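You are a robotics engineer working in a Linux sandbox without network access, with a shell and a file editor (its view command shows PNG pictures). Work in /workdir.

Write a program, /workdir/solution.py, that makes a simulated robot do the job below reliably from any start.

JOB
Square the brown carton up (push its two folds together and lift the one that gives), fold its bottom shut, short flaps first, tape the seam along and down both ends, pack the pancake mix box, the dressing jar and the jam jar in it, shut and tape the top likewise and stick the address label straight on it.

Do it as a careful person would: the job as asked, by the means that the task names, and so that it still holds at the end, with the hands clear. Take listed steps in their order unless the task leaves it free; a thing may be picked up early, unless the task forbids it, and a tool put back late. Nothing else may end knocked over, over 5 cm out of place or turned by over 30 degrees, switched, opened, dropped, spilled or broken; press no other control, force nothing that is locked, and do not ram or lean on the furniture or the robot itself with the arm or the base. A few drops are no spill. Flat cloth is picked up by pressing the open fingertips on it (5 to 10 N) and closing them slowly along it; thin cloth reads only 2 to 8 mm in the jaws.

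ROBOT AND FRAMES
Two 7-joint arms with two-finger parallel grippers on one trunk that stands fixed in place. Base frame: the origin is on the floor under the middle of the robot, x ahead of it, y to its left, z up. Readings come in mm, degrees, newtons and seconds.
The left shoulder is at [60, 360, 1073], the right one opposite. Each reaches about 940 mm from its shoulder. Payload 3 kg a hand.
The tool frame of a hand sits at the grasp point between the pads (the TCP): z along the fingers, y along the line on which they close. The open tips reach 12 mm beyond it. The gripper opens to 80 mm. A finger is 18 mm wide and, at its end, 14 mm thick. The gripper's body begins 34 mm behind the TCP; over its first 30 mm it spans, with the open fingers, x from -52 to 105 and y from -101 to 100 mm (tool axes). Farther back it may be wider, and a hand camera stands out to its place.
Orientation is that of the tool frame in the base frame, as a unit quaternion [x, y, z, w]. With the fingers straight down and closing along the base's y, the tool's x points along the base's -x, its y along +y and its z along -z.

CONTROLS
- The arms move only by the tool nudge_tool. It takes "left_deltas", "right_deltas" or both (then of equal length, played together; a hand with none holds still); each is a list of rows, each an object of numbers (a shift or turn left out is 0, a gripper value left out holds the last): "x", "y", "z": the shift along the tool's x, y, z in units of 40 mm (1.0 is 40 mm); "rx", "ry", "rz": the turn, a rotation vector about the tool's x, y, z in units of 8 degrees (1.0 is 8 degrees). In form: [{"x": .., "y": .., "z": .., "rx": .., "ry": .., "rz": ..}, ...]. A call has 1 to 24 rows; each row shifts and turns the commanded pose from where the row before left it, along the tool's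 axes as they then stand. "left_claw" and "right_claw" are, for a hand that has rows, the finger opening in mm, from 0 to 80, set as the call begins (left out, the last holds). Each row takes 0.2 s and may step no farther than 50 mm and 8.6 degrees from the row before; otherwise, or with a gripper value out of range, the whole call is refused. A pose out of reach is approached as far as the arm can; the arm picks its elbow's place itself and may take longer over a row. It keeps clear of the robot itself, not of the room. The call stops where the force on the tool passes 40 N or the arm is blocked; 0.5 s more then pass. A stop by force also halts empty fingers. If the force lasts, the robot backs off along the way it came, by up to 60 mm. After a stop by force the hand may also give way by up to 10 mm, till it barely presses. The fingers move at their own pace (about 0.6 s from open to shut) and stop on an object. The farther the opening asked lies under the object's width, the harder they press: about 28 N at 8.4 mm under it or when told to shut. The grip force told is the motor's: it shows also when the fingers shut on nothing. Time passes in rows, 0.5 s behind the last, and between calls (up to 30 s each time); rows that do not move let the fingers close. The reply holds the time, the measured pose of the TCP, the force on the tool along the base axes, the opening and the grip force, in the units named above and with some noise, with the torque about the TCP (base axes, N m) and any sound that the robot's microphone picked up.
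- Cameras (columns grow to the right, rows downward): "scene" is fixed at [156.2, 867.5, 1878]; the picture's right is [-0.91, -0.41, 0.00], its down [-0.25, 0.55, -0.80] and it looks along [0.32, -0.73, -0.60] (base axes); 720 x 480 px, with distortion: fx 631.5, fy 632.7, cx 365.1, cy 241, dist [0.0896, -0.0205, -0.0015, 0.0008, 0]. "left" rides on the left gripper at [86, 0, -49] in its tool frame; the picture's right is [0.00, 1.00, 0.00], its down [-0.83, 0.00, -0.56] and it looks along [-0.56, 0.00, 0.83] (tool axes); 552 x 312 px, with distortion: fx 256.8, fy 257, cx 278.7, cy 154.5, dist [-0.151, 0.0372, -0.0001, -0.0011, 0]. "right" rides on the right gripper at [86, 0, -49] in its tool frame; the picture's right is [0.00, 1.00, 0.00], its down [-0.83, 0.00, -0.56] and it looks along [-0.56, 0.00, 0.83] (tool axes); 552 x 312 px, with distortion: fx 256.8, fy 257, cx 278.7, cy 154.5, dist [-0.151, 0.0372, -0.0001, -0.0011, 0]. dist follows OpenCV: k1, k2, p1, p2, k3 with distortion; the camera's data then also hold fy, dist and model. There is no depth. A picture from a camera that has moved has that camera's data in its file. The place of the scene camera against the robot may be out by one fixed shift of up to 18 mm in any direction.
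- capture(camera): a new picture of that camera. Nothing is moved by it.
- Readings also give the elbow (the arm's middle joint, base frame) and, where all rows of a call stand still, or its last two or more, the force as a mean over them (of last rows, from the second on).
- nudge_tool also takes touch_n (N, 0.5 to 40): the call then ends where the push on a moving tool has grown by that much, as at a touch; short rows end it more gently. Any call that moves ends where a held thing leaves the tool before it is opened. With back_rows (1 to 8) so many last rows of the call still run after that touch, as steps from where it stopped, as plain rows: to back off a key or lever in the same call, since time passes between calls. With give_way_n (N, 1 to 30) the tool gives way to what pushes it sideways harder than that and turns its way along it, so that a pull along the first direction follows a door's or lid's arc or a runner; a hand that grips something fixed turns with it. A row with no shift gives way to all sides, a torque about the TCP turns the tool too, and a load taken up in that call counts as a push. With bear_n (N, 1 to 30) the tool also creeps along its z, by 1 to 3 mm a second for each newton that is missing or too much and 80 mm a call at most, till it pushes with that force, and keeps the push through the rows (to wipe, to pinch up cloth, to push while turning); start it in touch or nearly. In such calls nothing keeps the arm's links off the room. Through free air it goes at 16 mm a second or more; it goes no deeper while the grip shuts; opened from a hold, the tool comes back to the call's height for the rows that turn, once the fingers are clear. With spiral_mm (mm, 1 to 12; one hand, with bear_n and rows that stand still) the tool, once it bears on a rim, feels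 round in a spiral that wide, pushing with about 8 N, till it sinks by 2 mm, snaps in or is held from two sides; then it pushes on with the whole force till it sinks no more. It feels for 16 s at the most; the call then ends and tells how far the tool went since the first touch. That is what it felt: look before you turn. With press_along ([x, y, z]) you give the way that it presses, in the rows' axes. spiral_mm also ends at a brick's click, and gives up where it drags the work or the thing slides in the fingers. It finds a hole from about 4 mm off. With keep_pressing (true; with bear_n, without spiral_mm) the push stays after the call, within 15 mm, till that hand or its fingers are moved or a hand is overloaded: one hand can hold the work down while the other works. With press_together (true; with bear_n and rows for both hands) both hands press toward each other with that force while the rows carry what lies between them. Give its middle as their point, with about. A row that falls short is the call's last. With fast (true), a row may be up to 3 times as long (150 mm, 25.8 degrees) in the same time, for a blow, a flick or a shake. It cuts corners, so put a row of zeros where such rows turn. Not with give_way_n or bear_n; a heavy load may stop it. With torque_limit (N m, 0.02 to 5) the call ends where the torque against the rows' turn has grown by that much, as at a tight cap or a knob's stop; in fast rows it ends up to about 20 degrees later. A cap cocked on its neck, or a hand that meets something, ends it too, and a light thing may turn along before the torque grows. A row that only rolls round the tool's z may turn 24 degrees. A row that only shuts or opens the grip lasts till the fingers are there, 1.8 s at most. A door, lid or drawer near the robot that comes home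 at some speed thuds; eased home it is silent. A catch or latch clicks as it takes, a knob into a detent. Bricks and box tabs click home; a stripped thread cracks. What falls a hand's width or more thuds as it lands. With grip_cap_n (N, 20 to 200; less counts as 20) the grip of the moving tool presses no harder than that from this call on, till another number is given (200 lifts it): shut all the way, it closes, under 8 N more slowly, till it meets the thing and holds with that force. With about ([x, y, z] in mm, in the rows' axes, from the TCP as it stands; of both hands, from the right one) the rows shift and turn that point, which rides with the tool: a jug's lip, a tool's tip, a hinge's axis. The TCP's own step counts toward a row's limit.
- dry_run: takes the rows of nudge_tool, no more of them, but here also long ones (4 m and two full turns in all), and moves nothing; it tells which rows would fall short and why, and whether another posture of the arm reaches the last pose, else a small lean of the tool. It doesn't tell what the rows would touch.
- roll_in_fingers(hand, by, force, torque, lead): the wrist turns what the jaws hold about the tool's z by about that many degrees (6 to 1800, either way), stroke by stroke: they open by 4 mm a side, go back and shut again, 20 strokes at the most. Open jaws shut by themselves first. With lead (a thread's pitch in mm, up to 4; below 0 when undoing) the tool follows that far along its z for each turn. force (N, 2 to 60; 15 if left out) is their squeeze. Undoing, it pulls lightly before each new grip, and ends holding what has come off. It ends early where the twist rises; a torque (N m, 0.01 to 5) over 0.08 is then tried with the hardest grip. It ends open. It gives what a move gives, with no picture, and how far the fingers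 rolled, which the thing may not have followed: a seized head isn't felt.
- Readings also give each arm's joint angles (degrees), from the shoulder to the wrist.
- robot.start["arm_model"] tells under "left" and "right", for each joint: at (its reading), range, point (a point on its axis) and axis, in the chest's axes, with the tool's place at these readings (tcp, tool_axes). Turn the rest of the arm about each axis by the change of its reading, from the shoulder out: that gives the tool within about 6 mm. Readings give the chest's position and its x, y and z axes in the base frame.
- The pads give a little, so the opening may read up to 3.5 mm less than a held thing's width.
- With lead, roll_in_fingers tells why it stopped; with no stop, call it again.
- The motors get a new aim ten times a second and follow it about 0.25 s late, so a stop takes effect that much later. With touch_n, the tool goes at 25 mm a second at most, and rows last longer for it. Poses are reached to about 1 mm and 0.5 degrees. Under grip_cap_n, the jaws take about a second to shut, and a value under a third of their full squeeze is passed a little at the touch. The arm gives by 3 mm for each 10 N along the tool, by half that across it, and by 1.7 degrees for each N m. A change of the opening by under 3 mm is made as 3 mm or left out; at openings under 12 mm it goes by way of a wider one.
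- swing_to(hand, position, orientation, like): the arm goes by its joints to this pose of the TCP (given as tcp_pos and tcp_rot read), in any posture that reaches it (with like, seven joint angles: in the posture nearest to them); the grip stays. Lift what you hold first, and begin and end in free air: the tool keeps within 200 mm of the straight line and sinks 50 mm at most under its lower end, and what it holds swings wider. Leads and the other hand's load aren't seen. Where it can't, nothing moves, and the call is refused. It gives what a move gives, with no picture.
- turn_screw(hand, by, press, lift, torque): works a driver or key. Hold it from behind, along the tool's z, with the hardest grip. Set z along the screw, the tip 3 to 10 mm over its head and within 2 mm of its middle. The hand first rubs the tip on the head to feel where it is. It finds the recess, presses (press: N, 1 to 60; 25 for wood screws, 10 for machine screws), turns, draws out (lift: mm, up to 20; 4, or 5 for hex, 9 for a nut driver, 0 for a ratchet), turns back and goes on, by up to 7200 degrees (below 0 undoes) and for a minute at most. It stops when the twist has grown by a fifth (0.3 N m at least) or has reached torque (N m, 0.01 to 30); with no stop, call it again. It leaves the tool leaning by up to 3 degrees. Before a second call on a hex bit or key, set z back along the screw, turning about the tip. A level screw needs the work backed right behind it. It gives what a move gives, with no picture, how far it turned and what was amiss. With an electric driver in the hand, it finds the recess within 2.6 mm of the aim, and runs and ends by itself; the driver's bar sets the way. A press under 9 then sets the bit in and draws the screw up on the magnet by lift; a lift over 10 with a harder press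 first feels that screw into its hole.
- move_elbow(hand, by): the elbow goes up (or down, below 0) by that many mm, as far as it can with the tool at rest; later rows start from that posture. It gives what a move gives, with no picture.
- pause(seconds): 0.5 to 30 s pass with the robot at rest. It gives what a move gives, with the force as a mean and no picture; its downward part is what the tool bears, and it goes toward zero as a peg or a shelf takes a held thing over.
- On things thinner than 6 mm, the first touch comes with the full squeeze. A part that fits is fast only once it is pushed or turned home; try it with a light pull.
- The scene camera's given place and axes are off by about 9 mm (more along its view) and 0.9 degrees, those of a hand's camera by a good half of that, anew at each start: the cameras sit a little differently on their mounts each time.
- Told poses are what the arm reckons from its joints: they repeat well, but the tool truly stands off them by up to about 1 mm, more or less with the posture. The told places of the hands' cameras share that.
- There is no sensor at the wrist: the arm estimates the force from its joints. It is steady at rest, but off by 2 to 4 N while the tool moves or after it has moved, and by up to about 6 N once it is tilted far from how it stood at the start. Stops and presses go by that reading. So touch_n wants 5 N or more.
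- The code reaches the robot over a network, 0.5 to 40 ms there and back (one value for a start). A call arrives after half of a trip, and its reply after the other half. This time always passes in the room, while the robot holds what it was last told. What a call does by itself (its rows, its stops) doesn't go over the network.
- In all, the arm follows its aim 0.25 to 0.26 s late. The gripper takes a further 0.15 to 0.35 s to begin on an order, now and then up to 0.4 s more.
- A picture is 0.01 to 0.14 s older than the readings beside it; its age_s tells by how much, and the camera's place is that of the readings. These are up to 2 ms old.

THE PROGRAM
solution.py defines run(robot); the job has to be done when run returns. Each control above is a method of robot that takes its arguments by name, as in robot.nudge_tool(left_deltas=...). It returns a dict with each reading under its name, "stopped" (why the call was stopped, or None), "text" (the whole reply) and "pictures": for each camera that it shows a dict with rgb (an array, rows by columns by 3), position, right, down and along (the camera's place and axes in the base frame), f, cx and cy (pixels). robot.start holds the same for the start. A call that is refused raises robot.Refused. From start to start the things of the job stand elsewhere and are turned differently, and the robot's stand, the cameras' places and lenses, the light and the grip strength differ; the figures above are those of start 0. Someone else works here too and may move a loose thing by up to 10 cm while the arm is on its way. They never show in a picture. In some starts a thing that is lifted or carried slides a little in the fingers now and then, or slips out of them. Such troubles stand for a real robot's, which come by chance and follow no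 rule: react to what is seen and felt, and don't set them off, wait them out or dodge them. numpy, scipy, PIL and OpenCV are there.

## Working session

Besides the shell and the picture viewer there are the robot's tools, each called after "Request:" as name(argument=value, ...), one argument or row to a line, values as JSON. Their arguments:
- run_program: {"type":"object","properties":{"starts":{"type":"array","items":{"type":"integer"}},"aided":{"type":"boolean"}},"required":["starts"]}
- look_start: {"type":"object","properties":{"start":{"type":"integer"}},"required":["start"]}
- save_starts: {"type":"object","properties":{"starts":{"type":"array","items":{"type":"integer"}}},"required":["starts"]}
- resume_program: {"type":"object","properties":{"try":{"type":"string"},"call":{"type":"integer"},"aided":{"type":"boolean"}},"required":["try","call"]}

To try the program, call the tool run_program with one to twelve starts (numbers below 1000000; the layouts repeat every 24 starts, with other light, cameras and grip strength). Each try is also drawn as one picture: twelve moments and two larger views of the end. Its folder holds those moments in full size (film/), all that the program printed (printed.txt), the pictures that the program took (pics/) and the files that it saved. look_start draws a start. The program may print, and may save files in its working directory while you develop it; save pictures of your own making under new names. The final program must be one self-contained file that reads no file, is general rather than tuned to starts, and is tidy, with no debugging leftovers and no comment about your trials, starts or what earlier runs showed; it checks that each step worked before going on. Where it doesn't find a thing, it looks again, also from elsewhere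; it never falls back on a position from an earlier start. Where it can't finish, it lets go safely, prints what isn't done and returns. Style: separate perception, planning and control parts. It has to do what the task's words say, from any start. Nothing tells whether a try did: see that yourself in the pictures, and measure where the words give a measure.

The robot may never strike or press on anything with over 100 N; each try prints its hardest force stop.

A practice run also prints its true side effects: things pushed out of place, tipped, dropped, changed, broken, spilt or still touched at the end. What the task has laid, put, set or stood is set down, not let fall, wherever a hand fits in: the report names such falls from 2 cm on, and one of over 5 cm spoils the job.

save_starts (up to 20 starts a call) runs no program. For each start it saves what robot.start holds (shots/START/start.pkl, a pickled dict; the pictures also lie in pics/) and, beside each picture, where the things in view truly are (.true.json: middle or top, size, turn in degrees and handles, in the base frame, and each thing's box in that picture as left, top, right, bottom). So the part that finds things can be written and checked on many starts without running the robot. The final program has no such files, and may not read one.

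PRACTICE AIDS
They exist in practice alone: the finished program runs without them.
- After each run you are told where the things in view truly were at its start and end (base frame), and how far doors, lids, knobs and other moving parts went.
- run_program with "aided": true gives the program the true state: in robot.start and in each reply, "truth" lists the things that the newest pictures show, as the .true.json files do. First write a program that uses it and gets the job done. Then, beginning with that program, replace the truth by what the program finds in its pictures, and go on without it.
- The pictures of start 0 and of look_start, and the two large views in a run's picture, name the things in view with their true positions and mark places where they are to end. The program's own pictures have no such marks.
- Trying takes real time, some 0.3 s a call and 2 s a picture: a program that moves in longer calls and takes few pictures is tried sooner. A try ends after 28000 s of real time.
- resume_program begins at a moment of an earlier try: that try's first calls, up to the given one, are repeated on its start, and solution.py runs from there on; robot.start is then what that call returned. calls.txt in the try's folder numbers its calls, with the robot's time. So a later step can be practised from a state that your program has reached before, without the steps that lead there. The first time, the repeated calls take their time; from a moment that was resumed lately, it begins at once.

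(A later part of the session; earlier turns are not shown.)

```bash
cd /workdir && cat src/40_plans.py
```

```text
# =============================================================================================
# Planning: the paths of the steps
# =============================================================================================

SIDES = {'left': 1, 'right': -1}
LONG_WALLS = {'left': LEFT, 'right': RIGHT}


def ramp(x, xs, ys):
    return float(np.interp(x, xs, ys))


def span(first, last, step):
    return np.linspace(first, last, 1 + max(1, math.ceil(abs(last - first) / step)))


def by_hand(pairs):
    return {hand: [pair[hand] for pair in pairs] for hand in pairs[0]}


# ---- squaring the carton up

def fold_grip(floor, skew, left_push, right_push):
    """Fingertips in the notches of both folds.  The left hand leans out as the wall rises toward its camera."""
    lean = ramp(skew, (15, 30, 45, 60, 70, 90), (10, 12, 25, 38, 45, 63))
    left_height = max(CARD, 1.5 + 18 * sin(lean), 2 + 61 * sin(lean) - 56 * cos(lean))
    crease = floor.at(0, -LENGTH / 2, CARD)
    left = crease + floor.y * math.sqrt(LENGTH ** 2 - (left_height - CARD) ** 2) + Z * (left_height - CARD)
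    right = crease + (Z * sin(skew) - floor.y * cos(skew)) * (WIDTH - right_push)
    return {'left': Pose.touching(left + unit(right - left) * left_push, leaning(-floor.y, lean), TIP_CAMERA_SIDE),
            'right': Pose.touching(right, leaning(floor.y, 10), TIP_CAMERA_SIDE)}


def fold_approach(floor):
    apart = fold_grip(floor, 2, -7, -7)
    return {hand: [pose.raised(110), pose.raised(12), pose] for hand, pose in apart.items()}


def fold_lift(start, goal):
    """The folds are pushed together and the right one is lifted, while the carton is slid to its goal."""
    pairs = [fold_grip(start, 2, 8, 8)]
    for skew in span(6, 90, 4):
        push = ramp(skew, (6, 15, 30, 45, 70, 78), (8, 6, 4, 3, 3, 1))
        pairs.append(fold_grip(start.toward(goal, ramp(skew, (20, 86), (0, 1))), skew, push, push))
    return by_hand(pairs + [fold_grip(goal, 90, 1, 4)])


def fold_release(floor):
    pose = fold_grip(floor, 90, 1, 4)['left']
    return [pose.moved(floor.y * 8 - Z * 3), pose.moved(floor.y * 22 - Z * 2), pose.moved(floor.y * 45 + Z * 60),
            pose.moved(floor.y * 60 + Z * 200)]


def fold_arc(floor, first, last):
    """The right fingertips alone carry their fold on, bearing on it so that the carton stays put."""
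    return [fold_grip(floor, skew, 0, ramp(skew, (90, 115, 133), (4, 2.5, 1.5)) if last > first else -1)['right']
            for skew in span(first, last, 4)]


# ---- standing it up

def flap_pinch(carton, yaw, camera):
    """A level hand on the edge of the uppermost flap of the lying tube."""
    flap = carton.flap(LEFT)
    pointing = turn(Z, yaw) @ -flap.z
    return Pose(flap.at(0, 0, FLAP - 11), axes(pointing, camera * np.cross(Z, pointing)))


def standing_up(carton, place):
    """The carton's poses from lying to standing on its flaps at a place."""
    floor, poses = carton.floor(), []
    swivel = wrap(place.yaw - floor.yaw + 90, 180)
    swivel += 180 if swivel < 0 else 0
    for share in np.linspace(0, 1, 13):
        tip = 90 * ramp(share, (0, 0.7), (0, 1))
        under = (WIDTH / 2 + CARD) * cos(tip) + ON_FLAPS * sin(tip)
        middle = floor.p + (place.p - floor.p) * share + Z * (under + 25)
        poses.append(Pose(middle, turn(Z, swivel * ramp(share, (0.1, 1), (0, 1))) @ turn(floor.y, tip) @ carton.pose.R))
    return poses + [poses[-1].raised(-19), poses[-1].raised(-26.5)]


# ---- folding the flaps

def short_fold(carton, wall, angle, press):
    """The shut right fingertips ride on the free edge of a short flap."""
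    inward = -carton.wall(wall).y
    edge = carton.flap(wall, min(angle, 90)).at(0, CARD / 2, FLAP) + carton.pose.y * 15 - inward * 6
    sunk = press + 56 * math.tan(math.radians(max(0, angle - 90)))
    return Pose.touching(edge - Z * sunk, leaning(carton.pose.y, 28), TIP_FAR_SIDE)


def short_folding(carton, wall):
    first = carton.upper[wall]
    touch = short_fold(carton, wall, first, 0)
    fold = [short_fold(carton, wall, angle, ramp(angle, (0, 20, 45, 90), (6, 4.5, 2, 0.5)))
            for angle in span(first, 110, 5)]
    back = [short_fold(carton, wall, angle, -2) for angle in span(100, 40, 10)]
    return [touch.raised(35), touch.raised(4)], fold, back + [back[-1].raised(40)]


def short_hold(carton):
    """The open right fingertips hold both short flaps down."""
    return Pose.touching(carton.pose.at(0, 15, SHORT_HINGE + CARD / 2 - 0.5), leaning(carton.pose.y, 28), TIP_FAR_SIDE)


def long_fold(carton, hand, angle, press):
    """Shut fingertips ride on the free edge of a long flap; the left ones keep clear of the holding hand."""
    along, out, back = (-85, 35, 35) if hand == 'left' else (0, 30, 5)
    box, wall = carton.pose, LONG_WALLS[hand]
    pointing = -Z - carton.wall(wall).y * math.tan(math.radians(out)) + box.x * math.tan(math.radians(back))
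    edge = carton.flap(wall, angle).at(0, CARD / 2, FLAP) + box.x * along
    return Pose.touching(edge - Z * press, axes(pointing, -box.x), TIP_CAMERA_SIDE)


def long_folding(carton, hand, first, last):
    return [long_fold(carton, hand, angle, ramp(angle, (-30, 0, 20, 45, 90), (3, 4.5, 5.5, 2.5, 0)))
            for angle in span(first, last, 5)]


def long_leaving(carton, hand):
    back = [long_fold(carton, hand, angle, -2) for angle in span(80, 30, 10)]
    return back + [back[-1].raised(50)]


def seam_press(carton, depth=7):
    """The left fingertips astride the seam."""
    lid = carton.lid()
    forward = turn(Z, -35) @ lid.x
    return Pose.touching(lid.at(-35, 0, -depth), axes(forward * sin(25) - Z * cos(25), -forward), TIP_CAMERA_SIDE)


def side_press(carton, depth=9):
    """The left fingertips on the left flap, beside the gun's track."""
    lid = carton.lid()
    return Pose.touching(lid.at(20, 52, -depth), leaning(lid.y, -45), TIP_CAMERA_SIDE)


# ---- turning it over

def wall_press(middle, side, angle, cone, press):
    """Fingertips on a long wall; the wrist points toward the robot at angle 0 and straight up at 90."""
    outward = side * middle.y
    wrist = outward * sin(cone) + (Z * sin(angle) - middle.x * cos(angle)) * cos(cone)
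    return Pose.touching(middle.p + outward * (WIDTH / 2 + CARD - press), axes(-wrist, outward), TIP_FAR_SIDE)


def squeeze(middle, turned, press):
    """The left fingertips are a pivot; the open right ones turn the carton about it."""
    return {'left': wall_press(middle, 1, 75, 50, press), 'right': wall_press(middle, -1, 35 + turned, 45, press)}


def quarter_turn(start, goal, below, beside):
    """Both hands' poses for a quarter turn; the carton reaches below and beside the pivot by so much."""
    pairs = [squeeze(start, 0, 4), squeeze(start.raised(12), 0, 4)]
    for turned in span(0, 90, 7.5):
        height = start.p[2] - below + below * cos(turned) + beside * sin(turned) + 14
        pairs.append(squeeze(start.toward(goal, turned / 90).at_height(height), turned, 4))
    return by_hand(pairs + [squeeze(goal.raised(5), 90, 4), squeeze(goal.raised(-0.5), 90, 4)])


# ---- opening the top out for packing

def flap_push(flap, R, reach, face):
    """The fingertips' nearest edge on a flap's inner (-1) or outer (+1) face."""
    tip = min((TIP_CAMERA_SIDE, TIP_FAR_SIDE), key=lambda tip: face * (R @ tip) @ flap.y)
    return Pose.touching(flap.at(0, face * CARD / 2, reach), R, tip)


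def long_spread(carton, angle):
    lean = ramp(-angle, (0, 40, 90), (22, 20, 8))
    return {hand: flap_push(carton.flap(wall, angle), leaning(carton.wall(wall).y, -lean), 63, -1)
            for hand, wall in LONG_WALLS.items()}


def short_spreading(carton, wall):
    """The fingertips ride outward on the edge of a short flap, so that the hand will pass it."""
    first = carton.upper[wall]
    poses = [short_fold(carton, wall, angle, press).moved(-carton.wall(wall).y * 8)
             for angle, press in [(first, 0)] + [(angle, 5) for angle in span(first, -27, 5)] + [(-27, 4), (-20, 1), (-14, -2)]]
    return [poses[0].raised(35), poses[0].raised(4)], poses[1:], [poses[-1].raised(40)]


def long_gather(carton, angle, lean=35):
    """The fingers lift the spread long flaps by their edges, then push on their outer faces."""
    poses = {}
    for hand, wall in LONG_WALLS.items():
        flap, R = carton.flap(wall, angle), leaning(carton.wall(wall).y, -lean)
        poses[hand] = (Pose.touching(flap.at(0, CARD / 2, FLAP), R, TIP_FAR_SIDE - 14 * Z) if angle < -lean
                       else Pose.touching(flap.at(0, CARD / 2, FLAP - 14), R, TIP_FAR_SIDE))
    return poses


# ---- taping

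GUN_HOLD = Pose(GUN_GRIP, axes(-Z, -X))


def gun_pose(lid, along, height, pitch):
    """The gun with its roller's middle at this place over the seam, its handle raised by pitch."""
    forward, up = lid.x * cos(pitch) - Z * sin(pitch), lid.x * sin(pitch) + Z * cos(pitch)
    return Pose.touching(lid.at(along, 0, height), np.column_stack([forward, up, np.cross(forward, up)]), GUN_ROLLER)


def tape_track(bite=4.5, down=56):
    """Stretches of (along, height, pitch) of the roller: up the far end, along the seam, down the near end."""
    end, gap = LENGTH / 2 + CARD, ROLLER_RADIUS - bite
    far = [(end + gap, height, 95) for height in span(-down, 0, 10)]
    far += [(end + ramp(a, (0, 90), (gap, 11)) * cos(a), ramp(a, (0, 90), (gap, 11)) * sin(a), 95 - a * 20 / 90)
            for a in span(15, 90, 15)]
    top = [(along, 11, ramp(along, (-end, end), (35, 75))) for along in span(end, -end, 12)]
    near = [(-end - ramp(a, (0, 90), (11, gap)) * sin(a), ramp(a, (0, 90), (11, gap)) * cos(a), 35 - a * 50 / 90)
            for a in span(10, 90, 10)]
    near += [(-end - gap, height, -15) for height in span(-8, -down, 10)]
    return far, top, near


def cutting_track(down=56):
    """The roller backs off the near end and the handle rises, till the blade faces the wall."""
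    return [(-135, -down, pitch) for pitch in span(-15, 55, 7)]


# ---- labelling

LABEL_ASIDE = -36        # from the seam


def label_hold(frame, point, pitch, camera):
    """A hand that points along the frame's x and down by pitch, closing in the upright plane."""
    return Pose(point, axes(frame.x * cos(pitch) - Z * sin(pitch), camera * frame.y))


def label_peeling(feeder, camera):
    pinch = label_hold(feeder, feeder.outer(LABEL_END + (6, 0, 13)), 30, camera)
    lifts = ((0, 10), (8, 30), (25, 60), (45, 90), (50, 130))
    return [pinch.backed(45), pinch], [pinch.moved(feeder.x * ahead + Z * up) for ahead, up in lifts]


def label_laying(lid, camera):
    """The hanging label's far end is set on a long flap, and the hand comes down in an arc round it."""
    end = lid.at(LABEL_LENGTH / 2, LABEL_ASIDE, 0)
    arc = [label_hold(lid, end + 106 * (Z * sin(angle) - lid.x * cos(angle)), 45, camera) for angle in span(55, 12.5, 5)]
    return [arc[0].raised(50)] + arc


def label_dab(lid, along, depth):
    return Pose.touching(lid.at(along, LABEL_ASIDE, -depth), leaning(-lid.x, 0), 12 * Z)


# ---- taking things

def good_grasp(name, place, camera_side, lean):
    """The fingertips on the top of a good, which leaves the hand as high above it as can be."""
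    height = PANCAKE_SIZE[2] + 2 if name == PANCAKE else JAR_HEIGHT + 1
    return Pose(place.at(0, 0, height), leaning(camera_side, lean))


def hub_press(gun, shoulder, camera, depth):
    """The fingertips on the near half of the gun's roll, leaning as much as the reach asks for."""
    hub = gun.outer(GUN_HUB)
    outward = level(hub - shoulder)
    lean = ramp(np.linalg.norm(outward), (800, 880, 910), (12, 30, 42))
    return Pose.touching(hub - unit(outward) * 20 - Z * depth, leaning(camera * outward, camera * lean),
                         TIP_FAR_SIDE if camera > 0 else TIP_CAMERA_SIDE)


def flat_press(floor, depth):
    """The open fingertips on the middle of the flat carton."""
    return Pose.touching(floor.at(0, -WIDTH / 2, 12 - depth), leaning(-floor.x, 0), 12 * Z)


def riding(pose, places):
    """The poses of a hand that goes with a thing through these places; it has this pose at the first."""
    hold = places[0].inverse() @ pose
    return [place @ hold for place in places]


def load_balls(name, hold):
    """Small balls all over a thing that is held; hold is the tool's pose in the thing's frame."""
    points = hold.inner(np.vstack([solid.surface(55) for solid in SHAPES[name]]))
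    return np.column_stack([points, np.full(len(points), 4.0)])


# ---- looking

CAMERA_PLACE, CAMERA_SLANT = vec(86, 0, -49), 34


def viewpoint(target, azimuth, slant, distance):
    """The hand's pose whose camera looks at a target along azimuth, slanting so far from straight down."""
    sight = heading(azimuth) * sin(slant) - Z * cos(slant)
    return Pose.touching(target - sight * distance, leaning(-heading(azimuth), CAMERA_SLANT - slant), CAMERA_PLACE)
```

```bash
cd /workdir && cat src/45_choices.py dev/harness.py
```

```text
# =============================================================================================
# Planning: where to work and how to take things
# =============================================================================================

BEST_SITE = vec(648, -215, 0)          # where both hands reach all of the carton best
FOLD_OFFSET = (-20, -110, 0)           # where the carton is squared up, from there
PARKS = {'left': Pose((400, 230, 1100), DOWN), 'right': Pose((430, -520, 1100), DOWN)}
UPRIGHT_REACH = 790                    # from the shoulder, with the fingers straight down
SLOTS = {PANCAKE: 0, DRESSING: 62, JAM: -62}      # along the carton


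def between(first, last, count=8):
    return [first.toward(last, share) for share in np.linspace(0, 1, count + 1)]


def hand_room(poses, solids, opening=0):
    balls = np.vstack([HAND_BALLS, finger_balls(opening)])
    return float(clearance(np.vstack([pose.outer(balls[:, :3]) for pose in poses]), solids, np.tile(balls[:, 3], len(poses))))


class Planner:
    """Chooses places and grasps that suit the room and the arms."""

    def __init__(self, arms, room):
        self.arms, self.room = arms, room

    def on_table(self, points):
        """How far inside the table's edges the outermost of these points is."""
        inside = vec(TABLE_DEPTH, TABLE_WIDTH) / 2 - np.abs(self.room.places[TABLE].inner(points)[..., :2])
        return float(inside.min())

    def out_from(self, hand, point):
        return level(point - self.arms[hand].shoulder)

    def best(self, paths, *handled, hand='right', opening=0):
        """The path that the arm can follow best."""
        solids, best = self.room.solids(*handled), (0, None)
        for path in paths:
            rating = self.arms[hand].best_rating(path, solids, finger_balls(opening))
            if rating > best[0]:
                best = rating, path
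            if rating >= Routes.GOOD + 4:
                break
        if best[1] is None:
            raise Trouble('the %s hand cannot reach there' % hand)
        return best[1]

    # ---- the places of the carton

    def site(self):
        """Where the carton is to stand: as near the best place as the table allows."""
        table = self.room.places[TABLE]
        corners = block((-LENGTH / 2, LENGTH / 2), (-WIDTH / 2, WIDTH / 2), (0, 0)).corners()
        site = Pose(BEST_SITE).at_height(table.p[2])
        return site.moved(table.x * max(0, -TABLE_DEPTH / 2 - table.inner(site.outer(corners))[:, 0].min()))

    def fold_goal(self):
        site = self.site()
        goal = site @ Pose(FOLD_OFFSET)
        return goal.moved(self.room.places[TABLE].x * max(0, 10 - self.on_table(goal.outer([(-40, -105, 0), (-40, 105, 0)]))))

    def fold_room(self, floor):
        """How much room the hands have at the folds of the flat carton; below 0 it cannot be squared there."""
        poses = fold_grip(floor, 2, -7, -7)
        fixed = [solid for solid in self.room.solids(CARTON, *GOODS) if not solid.support]
        return min(hand_room(poses.values(), fixed, 30) - 5,
                   830 - np.linalg.norm(self.out_from('left', poses['left'].p)),
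                   self.on_table(floor.outer([(0, -LENGTH / 2, 0), (0, LENGTH / 2, 0)])) - 25,
                   25 - abs(floor.yaw))

    def fold_start(self):
        """Where to slide the flat carton so that both hands get at its folds."""
        now, goal = self.room.carton.floor(), self.fold_goal()
        fixed = self.room.solids(CARTON, TABLE, *GOODS)
        outline = now.inner(np.vstack([solid.surface(60) for solid in self.room.carton.solids()]))
        places = [Pose.upright(goal.at(ahead, aside, 0), yaw) for ahead in range(-30, 91, 15) for aside in range(50, 231, 15)
                  for yaw in np.clip(now.yaw + vec(0, -10, 10, -20), -15, 15)]
        places.sort(key=lambda place: 2 * (place.p - goal.p) @ goal.y + place.distance_to(now) + 3 * place.angle_to(now))
        least = min(5, clearance(now.outer(outline), fixed) - 1)
        for place in places:
            if self.fold_room(place) >= 12 and all(clearance(pose.outer(outline), fixed) >= least for pose in between(now, place)):
                return place
        raise Trouble('there is no room to square the carton up')

    def working_space(self, flat=None):
        """What has to be free of goods; flat is where the flat carton is slid."""
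        space = [block((-190, 170), (-400, 185), (0, 100)).placed(self.site())]
        if flat is not None:
            space += [block((-135, 135), (-255, 115), (0, 100)).placed(pose) for pose in between(self.room.carton.floor(), flat, 3)]
            space.append(block((-125, 125), (0, 200), (0, 100)).placed(flat))
        return space

    # ---- the goods

    def gap(self, name, place, solids):
        return float(clearance(np.vstack([solid.placed(place).surface(30) for solid in SHAPES[name]]), solids))

    def spare_places(self, name, space):
        """Free places for a good outside the working space, the nearest first."""
        table, now = self.room.places[TABLE], self.room.places[name]
        others = self.room.solids(name, TABLE)
        places = [Pose.upright(table.at(x, y, 0), yaw) for x in np.arange(-TABLE_DEPTH / 2, TABLE_DEPTH / 2, 12)
                  for y in np.arange(0, TABLE_WIDTH / 2, 12) for yaw in ([now.yaw, table.yaw] if name == PANCAKE else [0])]
        places.sort(key=lambda place: place.distance_to(now) + abs(wrap(place.yaw - now.yaw, 180)))
        for place in places:
            if (np.linalg.norm(self.out_from('right', place.p)) < UPRIGHT_REACH + 30 and clearance([place.p + 10 * Z], space) > 28
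                    and self.on_table(SHAPES[name][0].placed(place).corners()) > 10
                    and self.gap(name, place, space) > 5 and self.gap(name, place, others) > 25):
                yield Pose.upright(place.p, now.yaw + wrap(place.yaw - now.yaw, 180))

    def grasps(self, name, leans):
        """Grasps of a good as it stands, with their leans."""
        place = self.room.places[name]
        inward = bearing(-self.out_from('right', place.p))
        sides = ([place.yaw, place.yaw + 180] if name == PANCAKE else [inward + by for by in (0, -30, 30, -60, 60, -90, 90)])
        sides.sort(key=lambda side: abs(wrap(side - inward)))
        others = [solid for solid in self.room.solids(name) if not solid.support]
        found = [(good_grasp(name, place, heading(side), lean), lean) for lean in leans for side in sides]
        return [(grasp, lean) for grasp, lean in found if hand_room([grasp, grasp.raised(30)], others, 76) > 0]

    def shifting(self, name, space):
        """The path that sets a good aside: above it, on it, lifted, carried, set down."""
        now = self.room.places[name]
        others = self.room.solids(name, TABLE)

        def paths():
            for place in itertools.islice(self.spare_places(name, space), 0, 40, 5):
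                free = all(self.gap(name, pose.raised(14), others) > 8 for pose in between(now, place))
                height = 14 if free else JAR_HEIGHT + 15
                for grasp, _ in self.grasps(name, (0,) if name == PANCAKE else (-10, -28)):
                    yield [grasp.raised(90)] + riding(grasp, [now, now.raised(height), place.raised(height), place])
        return self.best(paths(), name, opening=70)

    def packing(self, name):
        """The path that puts a good in the open carton, lowered as far as the hand fits in."""
        box = self.room.carton.pose
        slot = box @ Pose((SLOTS[name], 0, 2 * CARD - ON_BOTTOM))
        sides = [box.y, -box.y] if name == PANCAKE else [-box.x * np.sign(SLOTS[name])]
        clear = box.at(0, 0, ON_FLAPS + 12)[2] + (PANCAKE_SIZE[2] if name == PANCAKE else JAR_HEIGHT)

        def paths():
            for grasp, lean in self.grasps(name, (10,) if name == PANCAKE else (-14,)):
                for side in sides:
                    put = good_grasp(name, slot.moved(-side * (8 if name == PANCAKE else 0)), side, lean)
                    for crossing in crossings(grasp.at_height(clear), put.at_height(clear)):
                        yield [grasp.raised(90), grasp] + crossing + [put]
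        return self.best(paths(), name, CARTON, opening=70)

    # ---- the tape gun

    def grip_room(self, gun):
        """How much room the hand has at the gun's handle; below 0 it cannot take the gun there."""
        grip = gun @ GUN_HOLD
        fixed = [solid for solid in self.room.solids(GUN) if not solid.support]
        return min(hand_room([grip, grip.raised(60)], fixed, 50) - 2, UPRIGHT_REACH + 15 - np.linalg.norm(self.out_from('right', grip.p)))

    def gun_slide(self, goal):
        """The places through which the gun slides to a goal without meeting anything, or None."""
        now, others = self.room.places[GUN], self.room.solids(GUN, TABLE)
        outline = np.vstack([solid.surface(40) for solid in SHAPES[GUN]])
        least = min(10, *(clearance(place.outer(outline), others) - 2 for place in (now, goal)))
        middle, across = now.toward(goal, 0.5), np.cross(Z, unit(goal.p - now.p + 1e-6 * X))
        for bend in (0, -20, 20, -40, 40):
            way = between(now, middle.moved(across * bend), 4)[:-1] + between(middle.moved(across * bend), goal, 4)
            if clearance(np.vstack([place.outer(outline) for place in way]), others) >= least:
                return way
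        return None

    def gun_fetching(self):
        """The gun's slide to the nearest place where its handle can be taken."""
        now, others = self.room.places[GUN], self.room.solids(GUN, TABLE)
        hub = Pose(GUN_HUB * (1, 1, 0))
        places = [(now @ hub).moved(vec(ahead, aside, 0)) @ Pose.upright((0, 0, 0), yaw) @ hub.inverse()
                  for ahead in range(-220, 1, 12) for aside in range(-36, 220, 12) for yaw in (0, -10, 10, -20, 20, 30)]
        places.sort(key=lambda place: place.distance_to(now) + 3 * place.angle_to(now))
        for room in (14, 8, 3):
            for place in places:
                if (np.linalg.norm(self.out_from('right', place.outer(GUN_GRIP))) < UPRIGHT_REACH + 15 - room
                        and self.grip_room(place) >= room and self.gap(GUN, place, others) >= room):
                    way = self.gun_slide(place)
                    if way:
                        return way
        raise Trouble('there is no room to take the tape gun')

    def gun_dragging(self, way):
        """The hand's path for a slide of the gun: above it, touching it, then pressed on it all the way."""
        shoulder = self.arms['right'].shoulder
        far = max((way[0], way[-1]), key=lambda place: np.linalg.norm(self.out_from('right', place.outer(GUN_HUB))))

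        def paths():
            for camera in (-1, 1):
                path = riding(hub_press(far, shoulder, camera, 7), [far] + way)[1:]
                yield [path[0].raised(70), path[0].raised(11)] + path + [path[-1].raised(50)]
        return self.best(paths(), GUN, opening=44)



import time, json, pickle, traceback
np.set_printoptions(precision=1, suppress=True, linewidth=200)
TRUE_NAMES = {GUN: 'red tape gun'}
class Oracle:
    def __init__(s, job, save=True):
        s.job, s.room, s.T, s.seen, s.n, s.save = job, job.room, {}, set(), 0, save
        b = job.body; note = b.note
        def noted(rep):
            if rep.get('pictures'):
                for t in rep.get('truth', []): s.T[t['name']] = t; s.seen.add(t['name'])
            elif not getattr(s, 'hold', 0): s.seen = set()
            for l in rep['text'].split('\n'):
                if l.startswith('heard'): print('   ', l)
            return note(rep)
        b.note = noted; noted(b.robot.start)
    def scene(s): s.job.body.picture('scene')
    def keep(s, kind, name, views, prior):
        if not s.save: return
        s.n += 1
        vs = [{**{k: v for k, v in view.items() if k != 'rgb'}, 'png': cv2.imencode('.png', view['rgb'])[1]} for view in views]
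        pack = lambda P: (P.p, P.R)
        st = lambda places, c: dict(places={k: pack(v) for k, v in places.items()}, carton=c and dict(pose=pack(c.pose), upper=c.upper, lower=c.lower, skew=c.skew))
        pickle.dump(dict(kind=kind, name=name, views=vs, prior=st(*prior), after=st(s.room.places, s.room.carton), truth={n: s.T[n] for n in s.seen}, tool=pack(s.job.body.pose('right')), opening=s.job.body.opening('right'), clock=s.job.body.reading['clock']), open('look%03d.pkl' % s.n, 'wb'))
    def place(s, name):
        t = s.T[TRUE_NAMES.get(name, name)]; old = s.room.places.get(name)
        yaw = t['yaw'] + (90 if name in (FEEDER, LEAFLET) else 0)
        if name in (DRESSING, JAM): yaw = 0
        if name == PANCAKE and old: yaw = old.yaw + wrap(yaw - old.yaw, 180)
        return Pose.upright((*t['centre'][:2], 740), yaw)
    def locate(s, name, view):
        prior = dict(s.room.places), s.room.carton
        if TRUE_NAMES.get(name, name) not in s.seen: s.scene()
        ok = TRUE_NAMES.get(name, name) in s.seen
        if ok: s.room.places[name] = s.place(name); print('  see', name, s.room.places[name].p[:2], round(s.room.places[name].yaw), s.T[TRUE_NAMES.get(name, name)]['tilt'] or '')
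        else: print('  miss', name)
        s.keep('locate', name, [view], prior); return ok
    def survey(s, views):
        prior = dict(s.room.places), s.room.carton
        s.scene(); s.room.places[TABLE] = Pose((793.5, -323.5, 740)); s.room.places[LEAFLET] = Pose((971, -120, 740))
        for name in (*GOODS, GUN, FEEDER, LEAFLET):
            if TRUE_NAMES.get(name, name) in s.T: s.room.places[name] = s.place(name)
            else: print('  survey misses', name)
        t = s.T.get('brown carton') or s.T['brown carton inside']; yaw = t['yaw'] + 90
        p = vec(*t['centre'][:2], 740) if 'centre' in t else vec(*t['top'][:2], 740) + heading(yaw) * 45
        s.room.carton = Carton.lying(Pose.upright(p, yaw), 2)
        print('  survey', *['%s %s %.0f' % (n[:4], P.p[:2], P.yaw) for n, P in s.room.places.items()], 'floor', p[:2], yaw)
        s.keep('survey', None, views, prior); return True
    def inspect(s, view):
        prior = dict(s.room.places), s.room.carton
        c = s.room.carton
        flaps = lambda: [s.T[n] for n in s.seen if n.endswith('flap')]
        if len(flaps()) < 6 or 'brown carton' not in s.seen: s.scene()
        walls = [s.T[n] for n in s.seen if n.endswith('wall')]
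        if abs(c.pose.z[2]) < 0.5:
            t = s.T['brown carton']
            if 'brown carton' in s.seen: floor = Pose.upright((*t['centre'][:2], 740), t['yaw'] + 90)
            else:
                t = s.T['brown carton inside']; floor = Pose.upright(vec(*t['top'][:2], 740) + heading(t['yaw'] + 90) * 45, t['yaw'] + 90)
            w = walls[0]; c = Carton.lying(floor, 180 - w['now'] if 'back' in w['name'] else w['now'])
        else:
            F = flaps(); yaw = np.mean([wrap(bearing(t['axis']) - c.pose.yaw, 90) for t in F if 'back' in t['name'] or 'front' in t['name']] or [0])
            c = c.changed(pose=Pose.upright(c.pose.p, c.pose.yaw + yaw)); keys = [(k, e) for k in range(4) for e in (1, -1)]
            for _ in range(3):
                H = np.array([c.flap(k, end=e).p for k, e in keys]); idx = [np.linalg.norm(H - t['pivot'], axis=1).argmin() for t in F]
                d = np.mean([t['pivot'] - H[i] for t, i in zip(F, idx)], axis=0); c = c.changed(pose=c.pose.moved(level(d)))
            for t, i in zip(F, idx):
                if keys[i][1] > 0: c = c.with_flap(keys[i][0], t['now'])
            if abs(d[2]) > 3: print('  height off', d[2])
            if walls: w = walls[0]; print('  skew', w['name'][13:], w['now']) if abs(w['now'] - 90) > 1.5 else 0
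        s.room.carton = c
        print('  t%.0f carton' % s.job.body.reading['clock'], c.pose.p, 'yaw %.1f' % (c.pose.yaw if abs(c.pose.z[2]) > .5 else c.floor().yaw), np.array(c.upper), c.skew)
        s.keep('inspect', None, [view], prior); return True
def dev_job(robot, resume=False, save=True):
    job = Job(robot, 1); job.eyes = Oracle(job, save); b = job.body
    if resume:
        b.rest(); b.aim = {h: b.pose(h) for h in HANDS}
    return job
def st(job, tag=''):
    b = job.body; print(tag, 't%.0f' % b.reading['clock'], *[f"{h[0].upper()} {b.pose(h).p} F{b.force(h)} w{b.opening(h)}" for h in HANDS])
def flaps(job, tag, cam='scene', only='top'):
    e = job.eyes; job.body.picture(cam); st(job, tag); t = e.T['brown carton']
    print('     ', t['centre'], t['yaw'], t['tilt'], ' '.join(''.join(w[0] for w in n.split()[2:]) + '=%.0f' % t['now'] for n, t in sorted(e.T.items()) if 'now' in t and n in e.seen and only in n))
note = print
def lab(job, tag):
    b = job.body; b.picture('scene'); b.picture('right'); t = job.eyes.T['address label']
    print(tag, b.pose('right').p, b.force('right'), b.opening('right'), t['centre'], t['yaw'], t['tilt'], t['size'], t['foot_top_z'])
def steps(job, names):
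    for name in names.split():
        print('==', name, round(job.body.reading['clock']))
        try: getattr(job, name)()
        except Exception as e:
            print('FAIL', repr(e)[:200], [(f.name, f.lineno) for f in traceback.extract_tb(e.__traceback__)[1:]]); st(job)
            print(job.body.joints('left'), job.body.joints('right')); job.body.picture('scene'); return
ALL = 'survey make_room square_up stand_up fold_shut tape turn_over open_out pack gather fold_shut tape label'
```

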